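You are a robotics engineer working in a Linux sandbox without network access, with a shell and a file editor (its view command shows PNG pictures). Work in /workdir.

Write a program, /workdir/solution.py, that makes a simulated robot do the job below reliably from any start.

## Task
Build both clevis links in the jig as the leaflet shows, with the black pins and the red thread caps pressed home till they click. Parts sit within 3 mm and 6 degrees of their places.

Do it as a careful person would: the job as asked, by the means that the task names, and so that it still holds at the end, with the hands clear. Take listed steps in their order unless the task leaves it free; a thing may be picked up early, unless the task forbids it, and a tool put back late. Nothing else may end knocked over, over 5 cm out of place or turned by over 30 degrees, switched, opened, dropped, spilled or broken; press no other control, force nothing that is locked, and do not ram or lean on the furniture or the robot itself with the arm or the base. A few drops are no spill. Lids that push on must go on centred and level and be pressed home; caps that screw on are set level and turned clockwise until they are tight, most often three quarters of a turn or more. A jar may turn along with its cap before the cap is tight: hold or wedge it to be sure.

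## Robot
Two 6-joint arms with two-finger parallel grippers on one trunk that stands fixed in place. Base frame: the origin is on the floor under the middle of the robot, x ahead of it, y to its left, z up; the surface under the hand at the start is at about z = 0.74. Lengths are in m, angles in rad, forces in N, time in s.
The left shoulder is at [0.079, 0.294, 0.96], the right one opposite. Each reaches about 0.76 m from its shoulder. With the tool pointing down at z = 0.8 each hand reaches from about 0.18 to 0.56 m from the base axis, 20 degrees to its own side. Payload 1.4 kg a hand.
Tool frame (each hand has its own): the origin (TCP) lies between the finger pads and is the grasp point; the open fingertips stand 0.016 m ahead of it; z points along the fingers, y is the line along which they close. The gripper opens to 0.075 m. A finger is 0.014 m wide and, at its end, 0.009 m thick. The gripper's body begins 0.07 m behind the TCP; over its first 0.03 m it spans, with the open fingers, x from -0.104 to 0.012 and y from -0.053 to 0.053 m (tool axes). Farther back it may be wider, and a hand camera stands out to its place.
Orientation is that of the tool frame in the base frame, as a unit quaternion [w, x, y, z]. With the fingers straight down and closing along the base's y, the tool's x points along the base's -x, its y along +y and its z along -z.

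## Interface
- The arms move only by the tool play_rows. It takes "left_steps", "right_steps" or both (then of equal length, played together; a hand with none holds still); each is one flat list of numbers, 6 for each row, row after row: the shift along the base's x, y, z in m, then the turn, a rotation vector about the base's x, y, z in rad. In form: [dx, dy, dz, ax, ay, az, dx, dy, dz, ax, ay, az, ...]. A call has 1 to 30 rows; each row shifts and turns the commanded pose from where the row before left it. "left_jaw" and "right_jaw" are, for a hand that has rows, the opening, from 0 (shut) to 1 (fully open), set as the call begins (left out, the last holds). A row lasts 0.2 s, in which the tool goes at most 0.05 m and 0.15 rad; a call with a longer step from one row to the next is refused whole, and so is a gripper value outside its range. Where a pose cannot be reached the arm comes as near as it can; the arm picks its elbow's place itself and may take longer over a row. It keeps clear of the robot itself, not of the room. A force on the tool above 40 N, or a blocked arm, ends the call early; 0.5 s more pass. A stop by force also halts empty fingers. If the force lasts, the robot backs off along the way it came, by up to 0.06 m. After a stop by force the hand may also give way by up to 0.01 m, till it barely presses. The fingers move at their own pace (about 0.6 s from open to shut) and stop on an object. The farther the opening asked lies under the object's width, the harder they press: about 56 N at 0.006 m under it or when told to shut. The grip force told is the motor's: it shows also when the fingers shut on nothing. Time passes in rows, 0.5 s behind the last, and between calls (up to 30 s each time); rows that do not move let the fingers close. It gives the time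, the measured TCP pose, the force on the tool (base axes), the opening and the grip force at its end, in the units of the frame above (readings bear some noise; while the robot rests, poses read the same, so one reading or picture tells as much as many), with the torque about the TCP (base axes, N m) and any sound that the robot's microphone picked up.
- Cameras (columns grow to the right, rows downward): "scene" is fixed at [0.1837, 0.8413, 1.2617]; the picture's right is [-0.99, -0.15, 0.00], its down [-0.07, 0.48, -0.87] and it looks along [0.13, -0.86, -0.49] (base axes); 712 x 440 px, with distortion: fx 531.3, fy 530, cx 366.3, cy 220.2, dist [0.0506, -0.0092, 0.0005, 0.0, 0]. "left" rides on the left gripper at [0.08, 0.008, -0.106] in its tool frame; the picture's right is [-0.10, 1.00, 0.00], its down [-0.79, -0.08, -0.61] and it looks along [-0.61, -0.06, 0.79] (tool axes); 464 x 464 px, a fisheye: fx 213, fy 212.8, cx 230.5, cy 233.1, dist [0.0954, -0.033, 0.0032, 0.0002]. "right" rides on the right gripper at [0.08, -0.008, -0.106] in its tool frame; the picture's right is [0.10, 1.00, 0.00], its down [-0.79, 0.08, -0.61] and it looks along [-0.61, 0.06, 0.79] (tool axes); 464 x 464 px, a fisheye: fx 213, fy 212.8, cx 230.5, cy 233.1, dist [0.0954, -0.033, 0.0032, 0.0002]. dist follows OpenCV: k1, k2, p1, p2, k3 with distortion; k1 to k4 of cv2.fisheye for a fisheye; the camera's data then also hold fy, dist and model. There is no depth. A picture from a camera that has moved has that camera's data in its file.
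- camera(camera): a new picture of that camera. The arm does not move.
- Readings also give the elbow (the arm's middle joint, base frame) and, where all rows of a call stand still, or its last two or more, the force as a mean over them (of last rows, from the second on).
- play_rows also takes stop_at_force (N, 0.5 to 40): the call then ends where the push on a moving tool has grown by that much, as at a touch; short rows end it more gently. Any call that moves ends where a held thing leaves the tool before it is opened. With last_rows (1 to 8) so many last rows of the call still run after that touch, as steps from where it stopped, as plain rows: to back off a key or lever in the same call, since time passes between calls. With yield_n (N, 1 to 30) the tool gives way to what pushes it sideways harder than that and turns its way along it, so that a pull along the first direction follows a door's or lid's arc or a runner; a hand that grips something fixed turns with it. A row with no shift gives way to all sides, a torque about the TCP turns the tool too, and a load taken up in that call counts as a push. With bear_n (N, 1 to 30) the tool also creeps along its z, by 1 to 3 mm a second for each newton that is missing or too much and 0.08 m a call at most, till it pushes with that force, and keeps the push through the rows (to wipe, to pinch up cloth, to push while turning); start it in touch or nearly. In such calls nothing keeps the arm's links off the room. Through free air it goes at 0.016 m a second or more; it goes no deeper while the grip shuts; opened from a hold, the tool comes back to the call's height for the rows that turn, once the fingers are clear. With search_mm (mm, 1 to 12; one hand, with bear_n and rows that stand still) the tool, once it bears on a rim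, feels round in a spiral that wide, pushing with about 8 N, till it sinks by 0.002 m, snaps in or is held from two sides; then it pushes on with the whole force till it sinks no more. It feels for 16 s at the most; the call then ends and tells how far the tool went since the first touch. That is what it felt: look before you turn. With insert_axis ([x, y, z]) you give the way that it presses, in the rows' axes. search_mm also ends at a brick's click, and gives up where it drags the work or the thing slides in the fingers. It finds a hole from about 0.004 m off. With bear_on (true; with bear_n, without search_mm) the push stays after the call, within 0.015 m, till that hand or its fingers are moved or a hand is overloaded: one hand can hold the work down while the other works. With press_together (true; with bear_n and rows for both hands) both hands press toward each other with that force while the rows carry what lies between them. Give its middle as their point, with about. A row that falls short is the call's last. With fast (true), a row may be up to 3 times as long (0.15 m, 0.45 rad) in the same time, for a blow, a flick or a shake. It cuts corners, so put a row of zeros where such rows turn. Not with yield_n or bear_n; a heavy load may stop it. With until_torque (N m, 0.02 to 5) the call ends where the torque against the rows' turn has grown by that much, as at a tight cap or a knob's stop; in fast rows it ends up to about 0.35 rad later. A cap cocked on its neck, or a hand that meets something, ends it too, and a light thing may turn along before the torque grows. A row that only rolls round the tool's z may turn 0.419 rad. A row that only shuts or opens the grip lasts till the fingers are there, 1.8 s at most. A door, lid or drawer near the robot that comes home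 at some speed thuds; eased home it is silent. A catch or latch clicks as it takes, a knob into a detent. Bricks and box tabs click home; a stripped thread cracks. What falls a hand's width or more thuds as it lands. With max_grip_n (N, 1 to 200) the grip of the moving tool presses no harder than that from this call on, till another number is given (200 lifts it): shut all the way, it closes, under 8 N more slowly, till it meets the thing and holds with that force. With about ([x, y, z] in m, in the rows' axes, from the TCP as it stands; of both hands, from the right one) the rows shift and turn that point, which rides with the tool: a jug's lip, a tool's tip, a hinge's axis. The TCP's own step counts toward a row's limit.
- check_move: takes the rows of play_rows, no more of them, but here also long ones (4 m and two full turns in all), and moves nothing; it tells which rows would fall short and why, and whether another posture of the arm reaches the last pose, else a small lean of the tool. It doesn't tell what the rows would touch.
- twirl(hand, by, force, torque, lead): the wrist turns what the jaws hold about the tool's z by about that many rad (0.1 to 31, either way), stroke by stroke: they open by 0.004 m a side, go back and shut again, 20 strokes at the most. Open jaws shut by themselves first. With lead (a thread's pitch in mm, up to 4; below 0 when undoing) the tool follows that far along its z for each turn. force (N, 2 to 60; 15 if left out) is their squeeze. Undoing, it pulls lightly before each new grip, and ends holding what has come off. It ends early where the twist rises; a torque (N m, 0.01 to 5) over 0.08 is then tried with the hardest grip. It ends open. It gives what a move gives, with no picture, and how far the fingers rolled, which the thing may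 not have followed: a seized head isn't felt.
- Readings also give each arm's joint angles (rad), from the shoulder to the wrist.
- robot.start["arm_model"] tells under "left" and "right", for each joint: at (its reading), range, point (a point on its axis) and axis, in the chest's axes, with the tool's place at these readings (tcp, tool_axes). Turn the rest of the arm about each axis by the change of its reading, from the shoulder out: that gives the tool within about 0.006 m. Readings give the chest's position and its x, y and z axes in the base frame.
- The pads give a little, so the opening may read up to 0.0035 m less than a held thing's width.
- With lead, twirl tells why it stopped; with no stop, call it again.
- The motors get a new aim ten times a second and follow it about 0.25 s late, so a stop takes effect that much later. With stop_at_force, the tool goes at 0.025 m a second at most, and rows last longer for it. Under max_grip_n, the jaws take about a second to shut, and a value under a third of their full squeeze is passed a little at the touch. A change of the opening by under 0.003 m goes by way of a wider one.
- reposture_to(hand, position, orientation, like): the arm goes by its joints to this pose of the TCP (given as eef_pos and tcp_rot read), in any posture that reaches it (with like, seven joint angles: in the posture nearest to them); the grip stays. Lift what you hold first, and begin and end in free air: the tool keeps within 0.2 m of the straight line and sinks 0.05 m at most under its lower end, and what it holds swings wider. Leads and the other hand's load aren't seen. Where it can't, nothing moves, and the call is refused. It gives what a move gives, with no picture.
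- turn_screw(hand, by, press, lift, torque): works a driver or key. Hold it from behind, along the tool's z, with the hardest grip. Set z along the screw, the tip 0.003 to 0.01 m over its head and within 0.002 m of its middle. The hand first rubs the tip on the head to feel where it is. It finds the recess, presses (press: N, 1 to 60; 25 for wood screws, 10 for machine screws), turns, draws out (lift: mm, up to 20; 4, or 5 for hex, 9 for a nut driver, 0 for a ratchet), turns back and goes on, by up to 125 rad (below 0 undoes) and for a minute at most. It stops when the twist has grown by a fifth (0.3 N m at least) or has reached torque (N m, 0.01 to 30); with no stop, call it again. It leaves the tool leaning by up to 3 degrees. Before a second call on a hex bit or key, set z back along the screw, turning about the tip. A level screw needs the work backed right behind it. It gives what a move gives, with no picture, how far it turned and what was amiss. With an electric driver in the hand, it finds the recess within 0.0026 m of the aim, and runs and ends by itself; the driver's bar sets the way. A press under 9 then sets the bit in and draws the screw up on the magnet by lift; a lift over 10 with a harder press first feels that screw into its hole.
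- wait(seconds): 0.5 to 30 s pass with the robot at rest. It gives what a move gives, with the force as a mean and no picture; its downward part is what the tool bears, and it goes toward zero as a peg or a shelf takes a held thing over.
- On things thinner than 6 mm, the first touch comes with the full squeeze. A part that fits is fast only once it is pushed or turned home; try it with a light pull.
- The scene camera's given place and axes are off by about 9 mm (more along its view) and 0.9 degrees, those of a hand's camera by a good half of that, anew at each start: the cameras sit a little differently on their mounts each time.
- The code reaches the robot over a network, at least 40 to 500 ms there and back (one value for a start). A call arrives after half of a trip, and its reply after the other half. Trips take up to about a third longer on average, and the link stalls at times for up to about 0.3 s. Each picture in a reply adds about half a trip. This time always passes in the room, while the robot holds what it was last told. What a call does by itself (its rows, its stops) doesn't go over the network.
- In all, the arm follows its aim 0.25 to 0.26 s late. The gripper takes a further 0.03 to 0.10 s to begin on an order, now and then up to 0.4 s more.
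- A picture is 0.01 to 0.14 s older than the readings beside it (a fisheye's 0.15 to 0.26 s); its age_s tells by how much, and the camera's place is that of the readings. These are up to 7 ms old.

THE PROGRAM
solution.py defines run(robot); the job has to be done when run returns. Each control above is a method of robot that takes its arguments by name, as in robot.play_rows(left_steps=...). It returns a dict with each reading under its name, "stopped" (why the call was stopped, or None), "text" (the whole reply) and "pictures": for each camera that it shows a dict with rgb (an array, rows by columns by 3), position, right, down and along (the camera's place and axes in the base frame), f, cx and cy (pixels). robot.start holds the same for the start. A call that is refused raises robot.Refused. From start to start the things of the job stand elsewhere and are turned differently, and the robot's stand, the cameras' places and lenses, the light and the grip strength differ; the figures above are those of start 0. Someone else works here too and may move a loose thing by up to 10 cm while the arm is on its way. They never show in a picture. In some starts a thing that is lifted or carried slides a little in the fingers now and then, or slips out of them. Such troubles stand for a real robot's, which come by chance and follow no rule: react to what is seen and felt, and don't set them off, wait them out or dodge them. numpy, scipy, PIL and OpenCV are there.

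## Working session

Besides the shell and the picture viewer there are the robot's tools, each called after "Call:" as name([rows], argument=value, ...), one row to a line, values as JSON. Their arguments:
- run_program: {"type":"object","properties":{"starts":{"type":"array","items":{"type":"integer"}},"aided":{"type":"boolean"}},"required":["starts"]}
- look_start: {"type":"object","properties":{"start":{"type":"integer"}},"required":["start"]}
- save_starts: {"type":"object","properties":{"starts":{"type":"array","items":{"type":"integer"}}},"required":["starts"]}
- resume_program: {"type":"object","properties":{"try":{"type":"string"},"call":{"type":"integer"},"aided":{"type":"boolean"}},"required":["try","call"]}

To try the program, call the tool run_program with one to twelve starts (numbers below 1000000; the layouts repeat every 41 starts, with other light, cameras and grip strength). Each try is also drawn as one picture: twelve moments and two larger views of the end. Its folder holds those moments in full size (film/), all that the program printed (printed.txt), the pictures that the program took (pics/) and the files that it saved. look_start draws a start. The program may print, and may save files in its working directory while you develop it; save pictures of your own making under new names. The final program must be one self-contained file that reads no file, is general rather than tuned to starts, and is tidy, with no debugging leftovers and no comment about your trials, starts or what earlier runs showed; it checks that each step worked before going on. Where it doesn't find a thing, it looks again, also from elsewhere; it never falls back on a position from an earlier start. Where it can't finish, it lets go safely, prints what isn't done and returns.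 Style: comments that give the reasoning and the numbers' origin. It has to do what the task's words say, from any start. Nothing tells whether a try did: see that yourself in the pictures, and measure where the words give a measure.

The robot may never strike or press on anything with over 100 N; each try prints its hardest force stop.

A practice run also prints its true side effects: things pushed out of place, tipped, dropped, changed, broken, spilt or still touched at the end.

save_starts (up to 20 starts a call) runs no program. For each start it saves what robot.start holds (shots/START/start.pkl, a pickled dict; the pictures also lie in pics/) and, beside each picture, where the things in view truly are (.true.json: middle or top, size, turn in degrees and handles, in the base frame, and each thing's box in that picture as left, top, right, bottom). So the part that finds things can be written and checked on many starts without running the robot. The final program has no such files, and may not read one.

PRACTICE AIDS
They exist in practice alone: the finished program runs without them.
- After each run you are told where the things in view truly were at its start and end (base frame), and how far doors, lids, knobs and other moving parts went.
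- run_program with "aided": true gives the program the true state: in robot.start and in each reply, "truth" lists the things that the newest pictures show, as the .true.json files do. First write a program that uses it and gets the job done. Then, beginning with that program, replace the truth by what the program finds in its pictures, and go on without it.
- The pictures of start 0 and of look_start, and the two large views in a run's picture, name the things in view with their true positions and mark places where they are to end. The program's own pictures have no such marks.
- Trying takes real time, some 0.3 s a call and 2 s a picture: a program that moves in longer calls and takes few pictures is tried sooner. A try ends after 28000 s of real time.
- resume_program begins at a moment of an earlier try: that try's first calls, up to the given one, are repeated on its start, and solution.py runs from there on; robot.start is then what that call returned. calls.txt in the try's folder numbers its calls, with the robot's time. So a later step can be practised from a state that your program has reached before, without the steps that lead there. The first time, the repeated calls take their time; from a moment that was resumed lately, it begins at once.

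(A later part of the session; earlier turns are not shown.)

```bash
cd /workdir; cat src/35_calibration.py src/40_room.py src/45_arm.py src/50_scene.py
```

```text
# ---------------------------------------------------------------- where the hands truly are

def gravity_torques(hand, q):
    """What the arm's own weight (links of about 1.3, 1.0, 0.45, 0.4 and 0.7 kg) puts on each joint."""
    upper, fore, short = np.moveaxis(np.sin(link_angles(q)) * LINKS, -1, 0)
    mass = (forward(hand, q) @ (-0.04, 0, -0.1, 1))[..., :3] - shoulder(hand)
    out, aside, _ = np.moveaxis((rot(2, -MIRROR[hand] * q[..., 0]) @ mass[..., None])[..., 0], -1, 0)
    pitch = 0.4 * short + 0.7 * (out - 0.02 - upper - fore)
    elbow = pitch + 2.05 * fore
    return 9.81 * np.stack([0 * out, elbow + 3.2 * upper, elbow, pitch, 0.7 * MIRROR[hand] * aside, 0 * out], -1)


class Calibration:
    """A Kalman filter over what makes the readings differ from the truth, fed by sightings of the jig.

    For each arm it holds six joint offsets, the joints' give under the arm's weight, their play,
    and the camera's seat on the hand; then the jig's x, y, z and turn."""

    GIVE = np.array([0, 0.0006, 0.0015, 0.003, 0.003, 0])       # rad per N m
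    PLAY = np.array([0, 0, 0, 0.003, 0.003, 0])                 # rad, to the side that the weight pulls

    def __init__(self):
        arm = np.r_[np.full(6, 0.025), self.GIVE * 0.6, self.PLAY * 0.4, np.full(6, 0.01)]
        self.x = np.tile(np.r_[np.zeros(6), self.GIVE, self.PLAY, np.zeros(6)], 3)[:52]
        self.x[48:] = 0.33, 0, TABLE + PLATE[2] * MM, 0
        self.cov = np.diag(np.r_[arm, arm, 0.05, 0.05, 0.001, 0.2] ** 2)
        self.seat = {hand: camera_mount(hand) for hand in HANDS}

    @staticmethod
    def own(hand):
        return slice(0, 24) if hand == "left" else slice(24, 48)

    def jig(self, x=None):
        x = self.x if x is None else x
        return pose(x[48:51], rot(2, x[51]))

    def mount(self, hand, x=None):
        return self.seat[hand] @ twist((self.x if x is None else x)[self.own(hand)][18:])

    def error(self, hand, q, x=None):
        offset, give, play, _ = (self.x if x is None else x)[self.own(hand)].reshape(4, 6)
        torque = gravity_torques(hand, q)
        return offset + give * torque + play * np.tanh(torque / 0.1)

    def tool(self, hand, q, x=None):
        return forward(hand, q + self.error(hand, q, x))

    def joints(self, hand, T):
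        """The joint readings at which the tool truly is at T, and the room that the joints have left."""
        true, room = inverse(hand, T)
        q = true - self.error(hand, true - self.error(hand, true))
        straight = np.minimum(q[..., 2], true[..., 2]) - ELBOW_ZERO - LEAST_BEND
        within = np.minimum(q - JOINT_LOW, JOINT_HIGH - q).min(-1)
        return q, np.where(room < -LEAST_BEND, room, np.minimum(within, straight))

    def camera(self, hand, q, x=None):
        return self.tool(hand, q, x) @ self.mount(hand, x)

    def set_seat(self, hand, seat, cov):
        self.seat[hand] = seat
        part = slice(self.own(hand).stop - 6, self.own(hand).stop)
        self.cov[part, part] = cov

    def expect(self, hand, q):
        """The jig's pose in the camera's frame, how it changes with the state, and its scatter."""
        def seen(x):
            return inv(self.camera(hand, q, x)) @ self.jig(x)

        T = seen(self.x)
        J = np.zeros((6, 52))
        for i in np.r_[self.own(hand), 48:52]:
            if self.cov[i, i] > 0:
                J[:, i] = untwist(inv(T) @ seen(self.x + 1e-5 * np.eye(52)[i])) * 1e5
        # What no parameter explains is about 0.7 mm and 0.15 degrees at the fingers.
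        return T, J, spread(0.7, 0.15, about=inv(self.mount(hand) @ T)[:3, 3])

    def update(self, hand, q, seen, cov):
        before = self.x
        for _ in range(2):
            T, J, scatter = self.expect(hand, q)
            gain = self.cov @ J.T @ np.linalg.inv(J @ self.cov @ J.T + cov + scatter)
            self.x = before + gain @ (untwist(inv(T) @ seen) + J @ (self.x - before))
        self.cov = self.cov - gain @ J @ self.cov


# ---------------------------------------------------------------- room for the hand

def finger_points():
    """Points on one finger, from its pad (y = 0) outward; rows: z, back edge, thickness."""
    cuts = [(16, -5, 4), (13, -8, 9), (10, -11.5, 9), (6, -15.5, 9), (1, -20, 9), (-5, -25, 9), (-12, -31, 9),
            (-20, -38, 11), (-30, -47, 16), (-42, -58, 21)]
    return np.array([(x, y, z) for z, back, thick in cuts for y in (0, thick)
                     for x in ((6, 2, -1.5, back) if z > 14 else (6, back))]) * MM


FINGER = finger_points()
# The body as the robot's data bound it, the wrist behind it, and the camera on its bracket.
BODY = np.vstack([box(np.linspace(-104, 12, 7), np.linspace(-53, 53, 7), (-68,)),
                  box((-104, -46, 12), (-53, 0, 53), (-100,)), lathe([(48, -150), (48, -220)], at=(-44, 0, 0), n=10),
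                  box((30, 50), (-10, 10), (-112,)), box((74, 102), (-22, 0, 22), (-102, -130))]) * MM
# The corners that the robot's own check for meeting itself goes by.
CORNERS = np.vstack([box((-20, -68), (-52, 52), (-68,)), box((-104, 12), (-25, 25), (-70,)),
                     box((74, 88, 102), (-18, 18), (-116,)), box((88,), (-18, 18), (-102, -130))]) * MM
PLATFORM = np.array([0.168, 0.868])         # the front and the top of the slab that carries the arms
MAP_CORNER, MAP_SIZE = np.array([0.1, -0.64]), (760, 1280)      # the map of heights has cells of 1 mm


def fingers(T, opening):
    own = FINGER + np.multiply.outer(np.asarray(opening) / 2, (0, 1, 0))[..., None, :]
    own = np.concatenate([own, own * (1, -1, 1)], -2)
    return own @ np.swapaxes(T[..., :3, :3], -1, -2) + T[..., None, :3, 3]


def gap_to_robot(hand, T, opening):
    """The least distance of the hand from the platform and from its own arm's foot."""
    P = np.concatenate([act(T, CORNERS), fingers(T, opening)[..., 7::6, :]], -2)
    foot = np.maximum(np.linalg.norm(P[..., :2] - shoulder(hand)[:2], axis=-1) - 0.06, P[..., 2] - 1.03)
    return np.minimum((P[..., ::2] - PLATFORM).max(-1), foot).min(-1)


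def cells(P):
    return np.clip(np.rint((P[..., :2] - MAP_CORNER) / MM).astype(np.int32), 0, np.subtract(MAP_SIZE, 1))


class Room:
    """How high things stand over each spot of the table, with 1, 4 and 10 mm to spare round them."""

    def __init__(self, things, walls):
        top = np.full(MAP_SIZE, TABLE, np.float32)
        pieces = [act(T, corners) for shape, T in things for corners in shape.corners]
        for P in sorted(pieces, key=lambda P: P[:, 2].max()):
            cv2.fillConvexPoly(top, cv2.convexHull(cells(P)[:, ::-1].copy()), float(P[:, 2].max()))
        self.tight, self.near, self.wide = (cv2.dilate(top, np.ones((n, n), np.uint8)) for n in (3, 9, 21))
        self.walls = walls

    @staticmethod
    def gap(heights, P):
        return (P[..., 2] - heights[tuple(np.moveaxis(cells(P), -1, 0))]).min(-1)

    def travel_gap(self, hand, T, opening, load):
        P = np.concatenate([act(T, np.vstack([BODY, load])), fingers(T, opening)], -2)
        # A standing pin, the tallest part, may have been put anywhere meanwhile.
        return np.min([self.gap(self.wide, P), self.gap(self.walls, P), P[..., 2].min(-1) - TABLE - 40 * MM,
                       gap_to_robot(hand, T, opening) + 5 * MM], 0)


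# ---------------------------------------------------------------- moving an arm

FULL_OPENING = 0.075
# A joint only moves once its command leads it by about so much (rad): friction over stiffness.
DEAD_BAND = np.array([4, 7, 8, 8, 5, 4]) * 1e-3
STIFFNESS = np.array([80, 80, 80, 10, 10, 10.0])        # N m per rad, from the forces read under a known lead
NO_LOAD = np.zeros((0, 3))


class Trouble(Exception):
    """A step did not go as it should."""


class Arm:
    """One arm. Poses given to it and told by it are true ones, as far as the calibration knows."""

    def __init__(self, robot, hand, calibration):
        self.robot, self.hand, self.calibration = robot, hand, calibration
        self.note(robot.start)
        self.aim = self.read                # the commanded pose, kept in step with the robot's
        self.droop = np.zeros(6)            # how far the joints come to rest from their command
        self.jaw = self.width
        self.heard = ""
        self.table_colour = self.seen = None

    def note(self, reply):
        w, x, y, z = reply[self.hand + "_tcp_rot"]
        self.read = pose(reply[self.hand + "_eef_pos"], Rotation.from_quat([x, y, z, w]).as_matrix())
        self.q = inverse(self.hand, self.read)[0]
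        self.width = reply[self.hand + "_gripper_width"]

    def pose(self):
        return self.calibration.tool(self.hand, self.q)

    def joints(self, T):
        return self.calibration.joints(self.hand, T)[0]

    def reaches(self, T):
        return self.calibration.joints(self.hand, T)[1] > 0.02

    def play(self, commands, jaw=None, **how):
        """Send one row for each commanded pose, or more where a step is too long for one."""
        rows, aim = [], self.aim
        for T in commands:
            step = step_between(aim, T)
            count = int(max(np.linalg.norm(step[:3]) / 0.049, np.linalg.norm(step[3:]) / 0.148)) + 1
            for left in range(count, 0, -1):
                # The robot keeps four decimals of a row, so the aim is tracked with just those.
                rows.append((step_between(aim, T) / left).round(4))
                aim = stepped(aim, rows[-1])
        if jaw is not None:
            self.jaw = float(np.clip(jaw, 0, FULL_OPENING))
            how[self.hand + "_jaw"] = self.jaw / FULL_OPENING
        for i in range(0, len(rows), 30):
            reply = self.robot.play_rows(**{self.hand + "_steps": np.ravel(rows[i:i + 30]).tolist()}, **how)
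            self.note(reply)
            self.heard += str(reply.get("heard", ""))
            if reply["stopped"] or any(word in reply["text"] for word in ("out of reach", "would meet")):
                self.aim = self.read
                raise Trouble(f"the {self.hand} arm was stopped: {reply['stopped'] or reply['text'][:200]}")
        self.aim = aim
        return reply

    def command(self, q):
        return forward(self.hand, np.clip(q + self.droop, JOINT_LOW + 0.005, JOINT_HIGH - 0.005))

    def follow(self, path, jaw=None, learn=0.25):
        """Go through these joint readings, leading each joint by its friction. The share `learn` of what
        is missed at the end counts as droop from then on; it has to be 0 if something is touched."""
        path = np.vstack([self.q, path])
        lead, commands = np.zeros(6), []
        for a, b in zip(path, path[1:]):
            lead = np.clip(0.6 * DEAD_BAND * (b - a) / 0.003 + lead, -0.6 * DEAD_BAND, 0.6 * DEAD_BAND)
            commands.append(self.command(b + lead))
        # A picture is a quarter of a second old; the still row lets the arm come to rest before one.
        self.play(commands + commands[-1:], jaw)
        self.droop += learn * np.clip(path[-1] - self.q, -0.02, 0.02)

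    def straight(self, A, B, step):
        """Joint readings along the straight line from pose A to pose B."""
        move = step_between(A, B)
        count = int(max(np.linalg.norm(move[:3]) / step, np.linalg.norm(move[3:]) / 0.14)) + 1
        return list(self.joints(np.array([stepped(A, move * (i + 1) / count) for i in range(count)])))

    def line(self, *poses, step=0.03, jaw=None, learn=0.25):
        poses = (self.pose(),) + poses
        self.follow([q for A, B in zip(poses, poses[1:]) for q in self.straight(A, B, step)], jaw, learn)

    def settle(self, T):
        """Friction leaves each move about a millimetre off, so it may take a few tries to get nearer than that."""
        for slack in (1, 1, 1.2, 1.5, 1.5):
            miss = step_between(self.pose(), T)[:3] / MM
            say("settle", miss)  #dbg
            if np.linalg.norm(miss / (1.8, 1.8, 1.0)) < slack:
                break
            self.line(T, step=0.005, learn=0.3)

    def lead(self, q, force, point):
        """How far the commands have to lead the joints for a point on the tool to push with this force."""
        at = act(forward(self.hand, q + 1e-4 * np.eye(7, 6, -1)), [point])[:, 0]
        return (at[1:] - at[0]) @ force * 1e4 / STIFFNESS

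    def press(self, T, force, point, rows=4):
        """Head for T and build up a push there. Leading each joint by its own share keeps the soft wrist
        from bending aside, as it would if the tool were only told to go deeper."""
        start, q = self.q, self.joints(T)
        self.follow(np.linspace(start, q + self.lead(q, force, point), rows + 1)[1:], learn=0)

    def relax(self):
        self.play([self.command(self.q)] * 2)

    def grip(self, opening, **how):
        self.play([self.aim] * 2, opening, **how)

    def aloft(self, T, height):
        """T raised to a height, and drawn toward the shoulder where it would be out of reach."""
        inward = unit((shoulder(self.hand) - T[:3, 3]) * (1, 1, 0))
        options = pose(np.outer(np.arange(12) * 0.01, inward)) @ raised(T, max(0, height - T[2, 3]))
        return options[np.argmax(self.reaches(options))]

    def swing(self, A, B, pull):
        """Poses from A to B by way of the joints, so that the wrist never winds up. The tool stays
        as high as on the straight line, and is drawn toward the shoulder by pull halfway."""
        t = np.linspace(0, 1, 61)[:, None]
        poses = self.calibration.tool(self.hand, self.joints(A) * (1 - t) + self.joints(B) * t)
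        poses[:, 2, 3] = np.maximum(poses[:, 2, 3], np.linspace(A[2, 3], B[2, 3], len(t)))
        poses[:, :2, 3] += pull * np.sin(np.pi * t) * unit(shoulder(self.hand)[:2] - poses[:, :2, 3])
        return poses

    def travel(self, T, room, jaw=None, load=NO_LOAD):
        """Go to T over everything on the table, as low as 12 mm to spare allow: a load that slips falls less far."""
        here, opening, best = self.pose(), max(self.width, jaw or 0), (-np.inf, None)
        for height in (0.80, 0.82, 0.84, 0.87, 0.90, 0.94, 0.98):
            for pull in (0, 0.05, -0.04, 0.1):
                poses = self.swing(self.aloft(here, height), self.aloft(T, height), pull)
                gap = min(room.travel_gap(self.hand, poses, opening, load).min(), 12 * MM)
                if gap > best[0] + MM and (self.calibration.joints(self.hand, poses[1:])[1] > -0.1).all():
                    best = gap, poses
            if best[0] > 11 * MM:
                break
        poses = best[1]
        if poses is None:
            raise Trouble(f"the {self.hand} arm finds no way")
        steps = np.array([step_between(P, Q) for P, Q in zip(poses, poses[1:])])
        rows = np.r_[0, np.maximum(np.linalg.norm(steps[:, :3], axis=1) / 0.043,
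                                   np.linalg.norm(steps[:, 3:], axis=1) / 0.132).cumsum()]
        marks = np.linspace(0, rows[-1], int(rows[-1]) + 2)[1:]
        path = list(np.array([np.interp(marks, rows, joint) for joint in self.joints(poses).T]).T)
        # The arm cuts corners, so it is given a row to catch up at each.
        if poses[0, 2, 3] > here[2, 3] + MM:
            path = self.straight(here, poses[0], 0.03) + [self.joints(poses[0])] + path
        if poses[-1, 2, 3] > T[2, 3] + MM:
            path += path[-1:] + self.straight(poses[-1], T, 0.025)
        self.follow(path, jaw)

    def look(self):
        reply = self.robot.camera(camera=self.hand)
        self.heard += str(reply.get("heard", ""))
        self.seen = view = View(reply["pictures"][self.hand])
        view.hand, view.q, view.width = self.hand, self.q, self.width
        if self.table_colour is not None:
            view.balance(self.table_colour)
        place_view(self.calibration, view)
        return view


# ---------------------------------------------------------------- the first look round

# Tool poses for the left hand (x, y, z, yaw, tilt) and its opening; the right hand mirrors them.
# Together they show the whole table within reach, and the jig with the wrist in many postures.
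SURVEY = [(0.29, 0.32, 0.92, 0, -15, 0.02), (0.46, 0.31, 0.92, 0, 15, 0.075), (0.36, 0.24, 0.90, -85, 0, 0.075),
          (0.36, 0.10, 0.87, -100, 0, 0.02), (0.46, 0.12, 0.92, -20, 20, 0.075), (0.34, 0.04, 0.87, 30, -5, 0.02),
          (0.31, 0.14, 0.90, -10, -15, 0.02)]
PARKING = (0.29, 0.33, 1.08, 5, 25)


def own_side(hand, x, y, z, yaw, tilt):
    side = -MIRROR[hand]
    return pose((x, side * y, z), tool_axes(side * yaw * DEG, tilt * DEG))


def find_seat(hand, views):
    """The camera's true place on the hand, from the fingers' outlines at several openings."""
    mount = camera_mount(hand)
    # The given place is off by some 5 mm, more along the view, and by half a degree.
    T, cov = inv(mount), spread((5, 5, 9), 0.6, mount[:3, :3], mount[:3, 3])
    for view in views:
        view.T = np.eye(4)
        found = fit(view, finger_outlines(view.width), T, cov, trials=3000)
        if found.match > 0.7:
            T, cov = found.T, found.cov + spread(0.1, 0.05)
    return inv(T), spread(0.3, 0.6, about=T[:3, 3])


def plain_sight(view, things=()):
    """A mask of the pixels that show neither the hand nor one of these things, given as (shape, pose)."""
    hidden = silhouette(view, *view.gripper[:2])
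    hidden[np.flatnonzero(hidden[:, 231])[0] + 10:] = 1
    hidden = cv2.dilate(hidden, np.ones((5, 5), np.uint8))
    for shape, T in things:
        hidden |= silhouette(view, shape, T)
    frame = view.inside(np.dstack(np.indices(hidden.shape)[::-1]), 10)
    return (frame & (cv2.dilate(hidden, np.ones((5, 5), np.uint8)) == 0)).astype(np.float32)


def top_view(views, images, masks, points):
    """The mean of the images at these points of the room, near cameras counting most; 0 where none sees."""
    total, weights = 0, 1e-3
    for view, image, mask in zip(views, images, masks):
        uv, ray = view.project(points), points - view.T[:3, 3]
        weight = sample(mask, uv, cv2.INTER_NEAREST) * (0.1 / (ray * ray).sum(-1)) ** 4
        total, weights = total + weight * sample(image, uv), weights + weight
    return (total / weights).astype(np.float32)


def rough_jig(views):
    """The jig's pose but for a half turn: where a dark oblong of its size lies on the bright table."""
    cell = 0.004
    xs, ys = np.arange(0.14, 0.70, cell), np.arange(-0.42, 0.46, cell)
    points = grid(xs, ys, TABLE + PLATE[2] * MM)
    dark = top_view(views, [np.clip(4 - view.rgb.mean(-1) / 30, -1, 1) for view in views],
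                    [plain_sight(view) for view in views], points)
    best = (-1, None)
    local = grid(np.arange(-42, 43) * cell, np.arange(-42, 43) * cell, 0)
    for yaw in np.arange(-90, 90, 3) * DEG:
        beyond = (np.abs(local @ rot(2, yaw))[..., :2] - PLATE[:2] * MM).max(-1)
        inner, outer = (-0.02 < beyond) & (beyond < 0), (0 < beyond) & (beyond < 0.016)
        score = cv2.filter2D(dark, -1, inner / inner.sum() - outer / outer.sum(), borderType=cv2.BORDER_CONSTANT)
        i = np.unravel_index(score.argmax(), score.shape)
        best = max(best, (score[i], pose(points[i], rot(2, yaw))), key=lambda entry: entry[0])
    return best[1]


def table_colour(views):
    """The colour of the bare table, which fills most of these pictures' upper halves."""
    pixels = np.vstack([view.rgb[40:200:4, 110:350:4].reshape(-1, 3) for view in views])
    grey = pixels.mean(1)
    return np.median(pixels[(grey > np.percentile(grey, 60)) & (grey <= np.percentile(grey, 90))], axis=0)


def place_view(calibration, view):
    view.T = calibration.camera(view.hand, view.q)
    view.tool, view.jig = calibration.tool(view.hand, view.q), None
    view.gripper = gripper(view.width), view.tool, 2 * MM


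def sight_jig(calibration, view, screens=(), learn=True):
    """Fit the jig in a picture; if it shows well, the calibration may learn from it.
    view.jig is then the jig's pose as this picture has it, else None."""
    T, J, scatter = calibration.expect(view.hand, view.q)
    place_view(calibration, view)
    cov = J @ calibration.cov @ J.T + 3 * scatter
    found = fit(view, JIG, calibration.jig(), cov, [view.gripper, *screens],
                trials=4000 if np.trace(cov[:3, :3]) > 1e-4 else 500)
    if found.match > 0.65 and found.length > (350 if np.trace(cov[:3, :3]) > 1e-4 else 150):
        seen = inv(view.T) @ found.T
        if learn:
            calibration.update(view.hand, view.q, seen, found.cov)
            place_view(calibration, view)
        view.jig = view.T @ seen
    return found


def calibrate(calibration, views):
    for hand in HANDS:
        calibration.set_seat(hand, *find_seat(hand, [view for view in views if view.hand == hand]))
    for view in views:
        place_view(calibration, view)
    T = rough_jig(views)
    # The nearest pictures tell which way round the jig lies: its two nests differ in length.
    views = sorted(views, key=lambda view: np.linalg.norm(view.T[:3, 3] - T[:3, 3]))
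    turns = [T, T @ pose(R=rot(2, np.pi))]
    votes = [sum(fit(view, JIG, turn, spread(8, 2), [view.gripper], 4000).match for view in views[:3]) for turn in turns]
    T = turns[np.argmax(votes)]
    calibration.x[48:50], calibration.x[51] = T[:2, 3], heading(T[:3, 0])
    calibration.cov[[48, 49, 51], [48, 49, 51]] = np.array([0.008, 0.008, 0.04]) ** 2
    sightings = {hand: 0 for hand in HANDS}
    for view in views:
        sight_jig(calibration, view)
        sightings[view.hand] += view.jig is not None
    for view in views:
        place_view(calibration, view)
    return min(sightings.values()) >= 3
```

```bash
cd /workdir; cat src/55_find.py
```

```text
# ---------------------------------------------------------------- finding the loose parts

def resting(height, tilt=0, axis=1):
    return pose((0, 0, height * MM), rot(axis, tilt * DEG))


# The ways a part can rest on the table, the usual one first.
RESTS = {"blue": [resting(4.5)], "green": [resting(4.5)], "fork": [resting(11.9), resting(12.3, 90, 0)],
         "bush": [resting(5.5), resting(5.5, 180), resting(8.5, 73)],
         "pin": [resting(21.5), resting(7.6, 82), resting(21.5, 180)],
         "cap": [resting(8.2, 90), resting(11), resting(11, 180)]}
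# What stands out by its colour, seen from above: its height, and stretches of x with their half-widths (mm).
PATCHES = {"blue": (5, [(-62, 62, 9)]), "green": (5, [(-50, 50, 9)]), "fork": (14, [(-20, 0, 12), (10, 33, 6)]),
           "bush": (8, [(0, 0, 9.5)]), "pin": (35, [(0, 0, 9)]), "cap": (12, [(0, 0, 9.5)]),
           "rack": (12, [(0, 52, 22)])}
PATCH_MIDDLE = {"pin": (0, 0, 14.5 * MM), "fork": (20 * MM, 0, 0)}      # elsewhere it is the origin
CELL = 0.002
TABLE_AREA = ((0.168, 0.80), (-0.50, 0.50))
TABLE_AXES = np.arange(0.17, 0.95, 0.005), np.arange(-0.7, 0.7, 0.005)


def around(point, reach):
    """A window of the table."""
    return [(max(value - reach, low), min(value + reach, high)) for value, (low, high) in zip(point, TABLE_AREA)]


def colours(view):
    """For each kind of thing, how much each pixel looks like it (-1 to 1). Ratios of colours ignore shadows."""
    red, green, blue = np.moveaxis(np.log(np.maximum(cv2.GaussianBlur(view.rgb, (0, 0), 0.7), 0) + 15), -1, 0)
    warm, leafy, light = red - blue, green - (red + blue) / 2, (red + green + blue) / 3 - np.log(195)
    scores = {"blue": [(-warm - 0.5) / 0.15], "green": [(leafy - 0.2) / 0.1], "cap": [(red - green - 0.5) / 0.15],
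              "bush": [(warm - 0.25) / 0.12, (0.55 - red + green) / 0.1], "rack": [(warm - 0.2) / 0.1],
              "pin": [(-light - 0.7) / 0.2, (0.4 - np.abs(warm + 0.1)) / 0.1, (0.2 - leafy) / 0.1],
              "fork": [(-warm - 0.1) / 0.09, (warm + 0.5) / 0.1, (light + 1.0) / 0.2],
              "table": [np.clip((warm + 0.08) / 0.2, -0.6, 0.6)]}
    return {kind: np.clip(np.min(score, 0), -1, 1).astype(np.float32) for kind, score in scores.items()}


def patch_kernel(kind, yaw):
    """Averages the colour score over a part's patch, less its mean in a band round it."""
    reach = 60 if kind == "rack" else 46 if kind in ("blue", "green", "fork") else 13
    axis = np.arange(-reach, reach + 1) * CELL / MM
    x, y, _ = np.moveaxis(grid(axis, axis, 0) @ rot(2, yaw), -1, 0)
    y = np.maximum(np.abs(y) - 63, 0) if kind == "rack" else y
    beyond = np.min([np.hypot(x - np.clip(x, a, b), y) - half for a, b, half in PATCHES[kind][1]], 0)
    inner, outer = beyond < 0, (beyond > 6) & (beyond < 13)
    return (inner / inner.sum() - outer / outer.sum()) / 2


def patches(kind, views, masks, window, height=None):
    """Scores and poses (at the patch's height) of the spots that have a kind's colour and size, best first."""
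    points = grid(*(np.arange(a, b, CELL) for a, b in window), TABLE + (height or PATCHES[kind][0]) * MM)
    seen = top_view(views, [view.colours[kind] for view in views], masks, points)
    yaws = {"fork": np.arange(0, 360, 12), "blue": np.arange(0, 180, 6), "green": np.arange(0, 180, 6),
            "rack": np.arange(0, 180, 5)}.get(kind, np.zeros(1)) * DEG
    scores = np.array([cv2.filter2D(seen, -1, patch_kernel(kind, yaw), borderType=cv2.BORDER_CONSTANT) for yaw in yaws])
    best = scores.max(0)
    peaks = np.argwhere((best > 0.3) & (best == cv2.dilate(best, np.ones((11, 11), np.uint8))))
    found = [(best[i, j], pose(points[i, j], rot(2, yaws[scores[:, i, j].argmax()]))) for i, j in peaks]
    return sorted(found, key=lambda entry: -entry[0])[:12]


def is_upright(kind, T):
    """Whether a round part stands on one of its ends, so that its turn does not show."""
    return kind in ("bush", "pin", "cap") and abs(T[2, 2]) > 0.9


def on_table(kind, T, shift, turn, lift=0.4):
    """The covariance of a part that rests on something level; a lying pin may lean on a ledge."""
    leans = kind == "pin" and not is_upright(kind, T)
    tilt = 6 if leans else 0.7
    return spread((shift, shift, lift + 2 * leans), (tilt, tilt, 0 if is_upright(kind, T) else turn), T[:3, :3].T,
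                  PATCH_MIDDLE.get(kind, (0, 0, 0)))


def clear_views(views, masks, point, count):
    """The nearest views that show a point and what is round it."""
    rings = point + lathe([(0.012, 0), (0.028, 0)], n=8)
    ranked = []
    for view, mask in zip(views, masks):
        shown = sample(mask, view.project(rings)[None])[0]
        if shown[:8].mean() > 0.6:
            ranked.append((np.linalg.norm(view.T[:3, 3] - point) / shown.mean() ** 2, view))
    return [view for _, view in sorted(ranked, key=lambda entry: entry[0])[:count]]


def fit_all(views, shape, T, cov, screens=(), trials=600):
    """One pose from several pictures; each picture's own place is good to about a millimetre."""
    fits = []
    for view in views:
        fits.append(fit(view, shape, T, cov, [view.gripper, *screens], trials))
        if fits[-1].match < 0.45:
            break
        T, cov, trials = fits[-1].T, fits[-1].cov + spread((1.5, 1.5, 0.2), 0.3, T[:3, :3].T), 400
    return Fit(T, cov, np.mean([f.match for f in fits]), fits[0].length, np.mean([f.support for f in fits]))


def convincing(kind, found, colour):
    """colour, match and support each run from 0 to 1; the limits lie between the sums of parts and of clutter."""
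    return colour + found.match + found.support > {"pin": 1.9, "fork": 1.6, "cap": 1.9}.get(kind, 1.7)


def identify(kind, views, spot, floors, screens):
    """Try the ways in which a part could rest so that its patch lies at the spot; return the best fit."""
    best, merit = Fit(spot, None), 0
    mark = PATCH_MIDDLE.get(kind, (0, 0, 0))
    shift, trials = (6, 4000) if kind == "fork" else (4, 500)
    for rest in RESTS[kind]:
        even = is_upright(kind, rest) or kind in NESTS
        for floor, yaw in product(floors, [0] if even else [0, 180] if kind == "fork" else range(0, 360, 30)):
            T = pose((0, 0, floor), spot[:3, :3] @ rot(2, yaw * DEG)) @ rest
            # The patch was placed at a guessed height; it truly lies somewhere along that line of sight.
            T[:2, 3] += views[0].on_level(views[0].project(spot[:3, 3]), act(T, mark)[2])[:2] - act(T, mark)[:2]
            found = fit_all(views, SHAPES[kind], T, on_table(kind, T, shift, 10), screens, trials)
            # An unusual way of lying has to fit clearly better.
            worth = found.match + found.support - (0 if rest is RESTS[kind][0] else 0.15)
            if worth > merit:
                best, merit = found, worth
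        if merit > (1.1 if kind == "fork" else 1.5):
            break
    return best


def find_walls(table):
    """A map of heights for the leaflet at the back and a wall at the side, from the map of how much the
    table's colour shows; both are bluer than it."""
    cell, (xs, ys) = 0.005, TABLE_AXES
    points = grid(xs, ys, TABLE)
    x, y, _ = np.moveaxis(grid(*(MAP_CORNER[i] + np.arange(MAP_SIZE[i]) * MM for i in (0, 1)), 0), -1, 0)
    heights = np.zeros(MAP_SIZE, np.float32)
    for side in (1, -1):
        across = table[(xs > 0.3) & (xs < 0.6)].mean(0)[::side]
        drop = np.convolve(across, np.repeat([-1 / 6, 1 / 6], 6), "same") * (ys > 0.42) * (ys < 0.66)
        if drop.max() > 0.25:
            heights[side * y > ys[drop.argmax()] - 0.01] = 2
    # The leaflet is 0.42 m wide and leans back by some 25 degrees; 22 are allowed for.
    best, local = (0, 0, None), grid(np.arange(-36, 37) * cell, np.arange(-50, 51) * cell, 0)
    for yaw in np.arange(-40, 41, 2) * DEG:
        depth, along, _ = np.moveaxis(local @ rot(2, yaw), -1, 0)
        board = (np.abs(along) < 0.21) & (depth > 0) & (depth < 0.06)
        round_it = (np.abs(along) < 0.24) & (np.abs(depth) < 0.06) & ~board
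        score = cv2.filter2D(table, -1, round_it / round_it.sum() - board / board.sum()) * (xs > 0.45)[:, None]
        i = np.unravel_index(score.argmax(), score.shape)
        best = max(best, (score[i], yaw, points[i]), key=lambda entry: entry[0])
    score, yaw, foot = best
    if score > 0.1:
        depth, along, _ = np.moveaxis((np.dstack([x, y, 0 * x]) - foot) @ rot(2, yaw), -1, 0)
        board = (np.abs(along) < 0.225) & (depth > -0.01)
        heights[board] = np.maximum(heights[board], TABLE + np.minimum(2.5 * (depth[board] + 0.01), 0.25))
    return heights


class Part:
    def __init__(self, kind, T):
        self.kind, self.T, self.shape = kind, T, SHAPES[kind]
        self.seen_in = None                 # the picture that last showed it
        self.failures = 0

    def middle(self):
        return act(self.T, PATCH_MIDDLE.get(self.kind, (0, 0, 0)))

    def core(self):
        """Points along the part's middle, about a centimetre apart."""
        ends = {"blue": (-60, 60), "green": (-48, 48), "fork": (0, 50), "pin": (-16, 14.5)}.get(self.kind, (0, 0))
        axis = UP if self.kind == "pin" else (1, 0, 0)
        return act(self.T, np.outer(np.linspace(*ends, round((ends[1] - ends[0]) / 10) + 1) * MM, axis))

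    def covers(self, points, margin):
        return np.linalg.norm(self.core()[:, None, :2] - np.reshape(points, (-1, 3))[:, :2], axis=-1).min() < margin


class World:
    """What is known of the things on the table. Poses of seated parts are kept in the jig's frame."""

    def __init__(self, calibration, views):
        self.calibration, self.loose, self.seated, self.rack = calibration, [], {}, None
        for view in views:
            view.colours = colours(view)
        masks = [plain_sight(view, self.fixed()) for view in views]
        for _, spot in patches("rack", views, masks, TABLE_AREA)[:2]:
            near = clear_views(views, masks, spot[:3, 3], 3)
            turns = [raised(spot, TABLE - spot[2, 3]) @ turn for turn in (np.eye(4), pose((0.052, 0, 0), rot(2, np.pi)))]
            found = max((fit_all(near, RACK, T, spread((6, 6, 0.4), (0.3, 0.3, 3))) for T in turns), key=lambda f: f.support)
            if found.match > 0.7:
                self.rack = found.T
                break
        masks = [plain_sight(view, self.fixed()) for view in views]
        table = top_view(views, [view.colours["table"] for view in views], masks, grid(*TABLE_AXES, TABLE))
        # A median over 55 mm wipes the loose parts out of this map.
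        self.table = cv2.medianBlur(np.uint8(128 + 127 * table), 11) / 127 - 1
        self.walls = find_walls(self.table)

    def fixed(self):
        jig = self.calibration.jig()
        return ([(JIG, jig)] + [(part.shape, jig @ part.T) for part in self.seated.values()]
                + [(RACK, self.rack)] * (self.rack is not None))

    def parts(self, kind):
        return [part for part in self.loose if part.kind == kind]

    def room(self, without=None):
        return Room(self.fixed() + [(part.shape, part.T) for part in self.loose if part is not without], self.walls)

    def notice(self, views, window=TABLE_AREA):
        """Bring the list of loose parts up to date with what these pictures show of a window of the table."""
        jig = self.calibration.jig()
        hiding = [(part.shape, jig @ part.T) for part in self.seated.values()]
        screens = [(shape, T, 0) for shape, T in self.fixed()[1:]]
        floors = Room(self.fixed(), self.walls).tight
        for view in views:
            view.colours = colours(view)
        plain, off_jig, off_rack = ([plain_sight(view, hiding + more) for view in views]
                                    for more in ([], self.fixed()[:1], [(RACK, self.rack)] * (self.rack is not None)))
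        for part in list(self.loose):
            self.track(part, views, plain, window, screens)
        for kind in SHAPES:
            masks = off_rack if kind == "bush" else off_jig if kind in ("fork", "pin") else plain
            spots = patches(kind, views, masks, window)
            if kind == "pin":
                spots += patches(kind, views, masks, window, height=10)
            for score, spot in spots:
                fresh = [part for part in self.loose if part.seen_in in views]
                near = clear_views(views, masks, spot[:3, 3], 2)
                wanted = (1 if kind in NESTS else 4) - sum(part.kind == kind for part in fresh + list(self.seated.values()))
                if not wanted or not near or self.walls[tuple(cells(spot[:3, 3]))] > 0 or self.explained(spot, near[0], fresh):
                    continue
                under = np.unique(floors[tuple(cells(spot[:3, 3] + lathe([(0, 0), (0.012, 0)], n=8)).T)].round(3))
                found = identify(kind, near, spot, under[:2], screens)
                if convincing(kind, found, score):
                    self.add(Part(kind, found.T), near[0])

    @staticmethod
    def explained(spot, view, parts):
        """Whether a patch belongs to one of these parts."""
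        return any(part.shape.hides((inv(part.T) @ view.T)[:3, 3], act(inv(part.T), spot[None, :3, 3]), 3 * MM)[0]
                   for part in parts)

    def track(self, part, views, masks, window, screens):
        middle = part.middle()
        near = clear_views(views, masks, middle, 2)
        if not near or not all(a < value < b for value, (a, b) in zip(middle, window)):
            return
        others = [(other.shape, other.T, 0) for other in self.loose if other is not part and other.covers(middle, 0.08)]
        found = fit_all(near, part.shape, part.T, on_table(part.kind, part.T, 4, 5), screens + others)
        points = np.array([middle]) + lathe([(0.006, 0)], n=8) if part.kind in ("pin", "bush", "cap") else part.core()
        colour = np.mean(sample(near[0].colours[part.kind], near[0].project(points)[None]))
        if convincing(part.kind, found, 0.5 + 0.35 * colour):
            part.T, part.seen_in = found.T, near[0]
        elif colour < -0.8 and not any(shape.hides((inv(T) @ near[0].T)[:3, 3], act(inv(T), middle[None]))[0]
                                       for shape, T, _ in screens + others):
            self.loose.remove(part)

    def add(self, part, view):
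        """A part that shows where another was thought to lie takes its place."""
        same = [other for other in self.loose if other.covers(part.core(), 0.012) and other.kind == part.kind]
        if not any(other.seen_in is view for other in same):
            part.seen_in, part.failures = view, max([other.failures for other in same], default=0)
            self.loose = [other for other in self.loose if other not in same] + [part]
```

```bash
cd /workdir; cat src/60_plan.py
```

```text
# ---------------------------------------------------------------- choosing grips

def skin(shape):
    """Points all over a shape, about 2 mm apart or closer."""
    points = []
    for corners in shape.corners:
        for a, b, c in corners[ConvexHull(corners).simplices]:
            a, b, c = sorted((a, b, c), key=lambda p: np.linalg.norm(p - (a + b + c) / 3))
            n = int(np.linalg.norm(c - a) / 0.002) + 2
            for u in np.linspace(0, 1, n):
                points.extend(np.linspace(a + u * (c - a), b + u * (c - b), int(np.linalg.norm(b - a) * (1 - u) / 0.002) + 2))
    points = np.array(points)
    return points[np.unique(np.rint(points / 0.001), axis=0, return_index=True)[1]]


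class Grips:
    """Tool poses G in a part's frame, with the part's width between the pads and how little they are liked."""

    def __init__(self, entries):
        self.G, self.width, self.cost = (np.array(column) for column in zip(*entries))


def grip(point, yaw, roll, tilt, pad, width, cost):
    """The part's point lies at pad = (x, z) in the tool frame; sizes in mm, angles in degrees."""
    R = rot(2, yaw * DEG) @ rot(0, roll * DEG) @ tool_axes(0, tilt * DEG)
    return pose((point - R @ (pad[0], 0, pad[1])) * MM, R), width * MM, cost


def near_tip(tilt, depth):
    """A spot on the pad that lies about `depth` above its lowest corner when it is tilted so."""
    angle = tilt * DEG
    corner = np.array([6 if tilt > 0 else -5, 16]) if abs(tilt) > 30 else np.array([0.5 + tilt / 30 * 5.5, 16])
    lowest = max(x * np.sin(angle) + 16 * np.cos(angle) for x in (6, -5))
    up = -np.array([np.sin(angle), np.cos(angle)])
    return corner + up * (depth - lowest - corner @ up)


def list_grips(kind):
    tilts = (-25, -15, 0, 10, 20, 30, 38, 45, 50)
    if kind in NESTS:
        eye = NESTS[kind][1]
        for tilt, roll in product(tilts, (0, -7, 7, -13, 13)):
            # Leaning sideways, the pads hold a flat bar by its edges only.
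            for x in (0, -eye / 2, eye / 2):
                yield grip((x, 0, 0), 0, roll, tilt, near_tip(tilt, 2.8 - abs(roll) / 6), 17.4, 0.3 * (x != 0) + abs(roll) / 8)
            for yaw, end, shift in product((-35, -25, 25, 35), (1, -1), (0, 3)):
                yield grip((end * eye, 0, 0), yaw, roll, tilt, near_tip(tilt, 2.8 - abs(roll) / 5) + (shift, 0), 25,
                           1 + abs(roll) / 8 + shift / 10)
    elif kind == "fork":
        for tilt, yaw in product(tilts, (0, 180)):
            yield grip((21, 0, 2), yaw, 0, tilt, near_tip(tilt, 7), 24.6, 0)
            yield grip((21, 0, 0), yaw, 90, tilt, near_tip(tilt, 5), 23.8, 0)
            for roll, x in product(range(-80, 91, 10), (45, 49, 54)):
                yield grip((x, 0, 0), yaw, roll, tilt, near_tip(tilt, 4.5), 11.4, 0.8 + (x - 45) / 40)
    else:
        for tilt in (0, 10, 20, 30, 38, 44, 50, 55, 60, 68, 78, 90, 105, 120, 135, 150, 165, 180):
            for tilt in {tilt, -tilt if 0 < tilt < 180 else tilt}:
                upright = np.clip(tilt, -45, 45)
                if kind == "bush":
                    yield grip((0, 0, 4.3), 0, 0, tilt, near_tip(upright, 3.6) if abs(tilt) < 60 else (0, 12), 19.6, 0)
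                    yield grip((0, 0, -2.5), 0, 0, tilt, near_tip(np.clip(wrap((tilt + 180) * DEG) / DEG, -45, 45), 3), 14.4, 1)
                elif kind == "pin":
                    yield grip((0, 0, 17), 0, 0, tilt, near_tip(upright, 4), 18, 0)
                    yield grip((0, 0, 14.5), 0, 0, tilt, (0, 11.5), 18, 0.2)
                else:
                    for z, pad in product((0, 4, 7), ((-1, 11.5), (0, 13))):
                        # Seen along its axis, its distance from the camera does not matter.
                        askew = abs(np.sin((tilt + 37) * DEG))
                        yield grip((0, 0, z), 0, 0, tilt, pad, 16.3, abs(z - 3) / 30 + (pad[1] - 11.5) / 5 + 2.5 * askew)
        if kind == "cap":
            for roll, tilt in product((90, -90), (0, 20, 40)):
                yield grip((0, 0, 0), 0, roll, tilt, near_tip(tilt, 4.5), 22, 0.5)


def usable_grips(kind):
    """Those grips in which the pads meet the part only where they are meant to."""
    points, kept = skin(SHAPES[kind]), []
    for G, width, cost in list_grips(kind):
        x, y, z = act(inv(G), points).T / MM
        between = (z < 16.5) & (x < 6.8) & (x > -5.8 - (16 - z) * 1.07)
        leaning = abs(G[2, 1]) * 9 if kind in NESTS else 0
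        if between.any() and np.abs(y[between]).max() < width / MM / 2 + 0.4 + leaning / 2:
            kept.append((G, width, cost))
    return Grips(kept)


GRIPS = {kind: usable_grips(kind) for kind in SHAPES}
# The turns that leave a part looking the same.
TURNS = {kind: pose(R=rot(0 if kind == "fork" else 2, np.arange(0, 360, 10 if kind in ("bush", "pin", "cap") else 180) * DEG))
         for kind in SHAPES}
HOVER = pose((0, 0, -0.035))        # from here the camera sees a part whole, ahead of the fingertips
SPARE = 0.008                       # the jaws open this much wider than the part


def pose_costs(calibration, room, hand, T, opening):
    """What speaks against each of these tool poses: infinite where it cannot be had."""
    q, slack = calibration.joints(hand, T)
    slack = np.minimum(slack, 2.75 - q[:, 2])       # folded more, the hand meets its own arm
    cost = np.where(slack > 0.03, 3 * np.maximum(0.3 - slack, 0), np.inf)
    ok = np.isfinite(cost)
    T, q, opening = T[ok], q[ok], opening[ok]
    tips, body = fingers(T, opening), act(T, BODY)
    # The robot's own check goes by its readings; the real hand has to clear the platform too.
    to_robot = np.minimum(gap_to_robot(hand, forward(hand, q), opening), gap_to_robot(hand, T, opening) + 4 * MM) / MM
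    tight, near, wide = (room.gap(*pair) / MM for pair in ((room.tight, tips), (room.near, tips), (room.wide, body)))
    to_walls = np.minimum(room.gap(room.walls, body), room.gap(room.walls, tips)) / MM
    cost[ok] += np.where((to_robot > 1) & (tight > 0.3) & (wide > 2), 0, np.inf) + (
        np.clip(1 - to_robot / 10, 0, 1) + np.clip(-near / 4, 0, 0.8) + 0.5 * np.clip(1 - wide / 12, 0, 1)
        + np.clip(-to_walls / 3, 0, 30))
    return cost


def grip_costs(calibration, room, hand, kind, way, grips, picking):
    """For each grip: the least cost of holding a part along these poses, to be picked up or let go at the
    last one, and the turn of the part that gives it."""
    held = TURNS[kind] @ grips.G[:, None]
    T = way[-1] @ held
    lean, roll = np.arccos(np.clip(-T[..., 2, 2], -1, 1)) / DEG, np.arcsin(np.abs(T[..., 2, 1]).clip(0, 1)) / DEG
    base = np.where(lean < 63, 0.02 * np.maximum(lean - 8, 0) + 0.02 * roll, np.inf)
    worst, shut = np.zeros(base.shape), grips.width[:, None] + np.zeros_like(base)
    poses = [(T, shut + SPARE), (T, shut), (raised(T, 0.02), shut + SPARE * (not picking))]
    for P, opening in poses + ([(T @ HOVER, shut + SPARE)] if picking else [(W @ held, shut) for W in way[:-1]]):
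        ok = np.isfinite(base + worst)
        if ok.any():
            worst[ok] = np.maximum(worst[ok], pose_costs(calibration, room, hand, P[ok], opening[ok]))
    return (base + worst).min(1), (base + worst).argmin(1)


def levelled(kind, T):
    """A round part's frame, spun so that its y is level: the listed grips then include level ones."""
    if kind not in ("bush", "pin", "cap"):
        return T
    y = unit(np.cross(UP, T[:3, 2])) if not is_upright(kind, T) else unit(np.cross(T[:3, 2], (1, 0, 0)))
    return pose(T[:3, 3], np.c_[np.cross(y, T[:3, 2]), y, T[:3, 2]])


# Heights over the plate (mm) of the seated parts' origins, and where a cap's middle lies on its fork.
BAR_HEIGHT, FORK_HEIGHT = SADDLE + 4.5, 11.9
BUSH_HEIGHT, PIN_HEIGHT, CAP_ALONG = SADDLE + 9 - 3.1, 2 * FORK_HEIGHT - 8.2, 48.5
# From the first look down to where it is let go: shifts (mm) of a part from its seat, in its own frame.
APPROACH = {"blue": [(0, 0, 16), (0, 0, 1)], "green": [(0, 0, 16), (0, 0, 1)], "bush": [(0, 0, 16), (0, 0, 4)],
            "fork": [(38, 0, 9), (38, 0, 0), (0, 0, 0)], "pin": [(0, 0, 37), (0, 0, -2)], "cap": [(0, 0, 28), (0, 0, -2.5)]}


def seat_pose(kind, nest, end):
    """Where a part belongs, in the jig's frame; end is +1 or -1 for the two ends of a nest."""
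    x, hole, _ = NESTS[nest]
    outward = rot(2, (end or 1) * np.pi / 2)
    if kind == "cap":
        return pose(np.multiply((x, end * (hole + CAP_ALONG), FORK_HEIGHT), MM), outward @ rot(1, np.pi / 2))
    height = {"bush": BUSH_HEIGHT, "fork": FORK_HEIGHT, "pin": PIN_HEIGHT}.get(kind, BAR_HEIGHT)
    return pose(np.multiply((x, end * hole, height), MM), outward)


class Place:
    """Somewhere to bring a part: its poses on the way in. seat is (kind, nest, end), or None for a put-down."""

    def __init__(self, way, seat=None, cost=0.0):
        self.way, self.seat, self.cost = way, seat, cost


def seat_place(world, seat):
    T = world.calibration.jig() @ seat_pose(*seat)
    return Place([T @ pose(np.multiply(shift, MM)) for shift in APPROACH[seat[0]]], seat)


def stopovers(world, room, kind):
    """Free spots where a part could be put down, in each way it can rest, to be gripped afresh."""
    on_table = cv2.resize(np.uint8(world.table > 0.15), None, fx=5, fy=5, interpolation=cv2.INTER_NEAREST)
    corner = np.rint((np.array([axis[0] for axis in TABLE_AXES]) - MAP_CORNER) / MM)
    on_table = cv2.warpAffine(on_table, np.array([[1, 0, corner[1]], [0, 1, corner[0]]]), MAP_SIZE[::-1])
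    free = on_table & (room.tight < TABLE + MM) & (room.walls == 0)
    elbow_room = cv2.distanceTransform(np.uint8(free), cv2.DIST_L2, 3) * MM
    spots, places = grid(np.arange(0.24, 0.6, 0.01), np.arange(-0.36, 0.37, 0.01), TABLE).reshape(-1, 3), []
    for rest, dislike in PUT_DOWN[kind]:
        for yaw in [0] if is_upright(kind, rest) else np.arange(0, 180 if kind in NESTS else 360, 30) * DEG:
            core = Part(kind, pose(R=rot(2, yaw)) @ rest).core()
            space = elbow_room[tuple(np.moveaxis(cells(spots[:, None] + core), -1, 0))].min(1)
            for wish in ((0.42, 0), (0.38, 0.22), (0.38, -0.22), (0.5, 0.05)):
                merit = np.minimum(space, 0.045) * 5 - np.linalg.norm(spots[:, :2] - wish, axis=1) - 9 * (space < 0.028)
                T = pose(spots[merit.argmax()], rot(2, yaw)) @ rest
                if merit.max() > -1 and not any(np.abs(T - place.way[-1]).max() < 0.03 for place in places):
                    places.append(Place([raised(T, 0.015), T], cost=dislike))
    if kind == "cap" and world.rack is not None:
        for cradle, turn in product(CRADLES, (0, np.pi)):
            T = world.rack @ cradle @ pose(R=rot(0, turn))
            if room.tight[tuple(cells(T[:3, 3]))] < T[2, 3]:
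                places.append(Place([raised(T, 0.015), levelled(kind, T)], cost=2.5))
    return places


# How a part may be put down, and the cost of that: round things may roll off, a standing pin may topple.
PUT_DOWN = {"blue": [(resting(4.5), 2)], "green": [(resting(4.5), 2)], "fork": [(resting(11.9), 2)],
            "bush": [(resting(5.5), 2), (resting(9.6, 85), 5)], "pin": [(resting(21.5), 4), (resting(7.6, 82), 4)],
            "cap": [(resting(11), 4), (resting(11, 180), 4), (resting(8.2, 90), 5)]}


CHANCE = np.random.default_rng(0)


class Planner:
    """Finds the hand and grip that bring a part to its seat, if need be by way of one or two put-downs."""

    def __init__(self, world, kind):
        self.world, self.kind, self.grips, self.room = world, kind, GRIPS[kind], world.room()

    def costs(self, way, picking, room=None):
        """Costs and turns, each by hand and grip."""
        both = [grip_costs(self.world.calibration, room or self.room, hand, self.kind, way, self.grips, picking)
                for hand in HANDS]
        return np.array([cost for cost, _ in both]), np.array([turn for _, turn in both])

    def onward(self, places, goal_costs, room):
        """For each stopover, the cost of getting from there to the goal."""
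        take = np.array([self.costs(place.way[-1:], True, room)[0] for place in places]) + self.grips.cost
        put = np.array([self.costs(place.way, False, room)[0] for place in places])
        direct = (take + goal_costs).min((1, 2)) + [place.cost for place in places]
        twice = (take + (put + direct[:, None, None]).min(0)).min((1, 2)) + [place.cost for place in places]
        return np.minimum(direct, twice), put

    def choose(self, parts, seats, active):
        """The next move: (part, hand, grip pose in the room, width, place), or None if there is none."""
        for part in parts:
            part.T = levelled(self.kind, part.T)
        goals = [seat_place(self.world, seat) for seat in seats]
        rooms = [self.world.room(part) for part in parts]
        takes = [self.costs([part.T], True, room) for part, room in zip(parts, rooms)]
        extra = self.grips.cost + np.array([[0.3 * (hand != active)] for hand in HANDS])
        # After failures chance has a say, so that the same grip is not tried over and over.
        takes = [(cost + extra + min(part.failures, 3) * CHANCE.random(cost.shape), turn)
                 for part, (cost, turn) in zip(parts, takes)]
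        puts = [self.costs(goal.way, False)[0] for goal in goals]
        table = np.array([[(take + put).min() for put in puts] for take, _ in takes])
        worth = np.minimum(table, 9) + [[min(take.min(), 30) / 10 + 2 * part.failures] for part, (take, _) in zip(parts, takes)]
        for i, k in sorted(zip(*linear_sum_assignment(worth)), key=lambda pair: worth[pair]):
            (take, turn), total, place = takes[i], takes[i][0] + puts[k], goals[k]
            if total.min() > 5 and np.isfinite(take.min()):
                places = stopovers(self.world, rooms[i], self.kind)
                for stop, rest, put in zip(places, *self.onward(places, puts[k], rooms[i])):
                    if (take + put + rest).min() < total.min():
                        total, place = take + put + rest, stop
            h, j = np.unravel_index(total.argmin(), total.shape)
            if np.isfinite(total[h, j]):
                G = TURNS[self.kind][turn[h, j]] @ self.grips.G[j]
                last = grip_costs(self.world.calibration, rooms[i], HANDS[h], self.kind, place.way,
                                  Grips([(G, self.grips.width[j], 0)]), False)[1][0]
                return Move(parts[i], HANDS[h], G, self.grips.width[j], place, last, goals[k], total[h, j])


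class Move:
    """G is the tool's pose in the part's frame; place is where it goes now, goal its seat."""

    def __init__(self, part, hand, G, width, place, turn, goal, cost):
        self.part, self.hand, self.G, self.width = part, hand, G, width
        self.place, self.turn, self.goal, self.cost = place, turn, goal, cost
```

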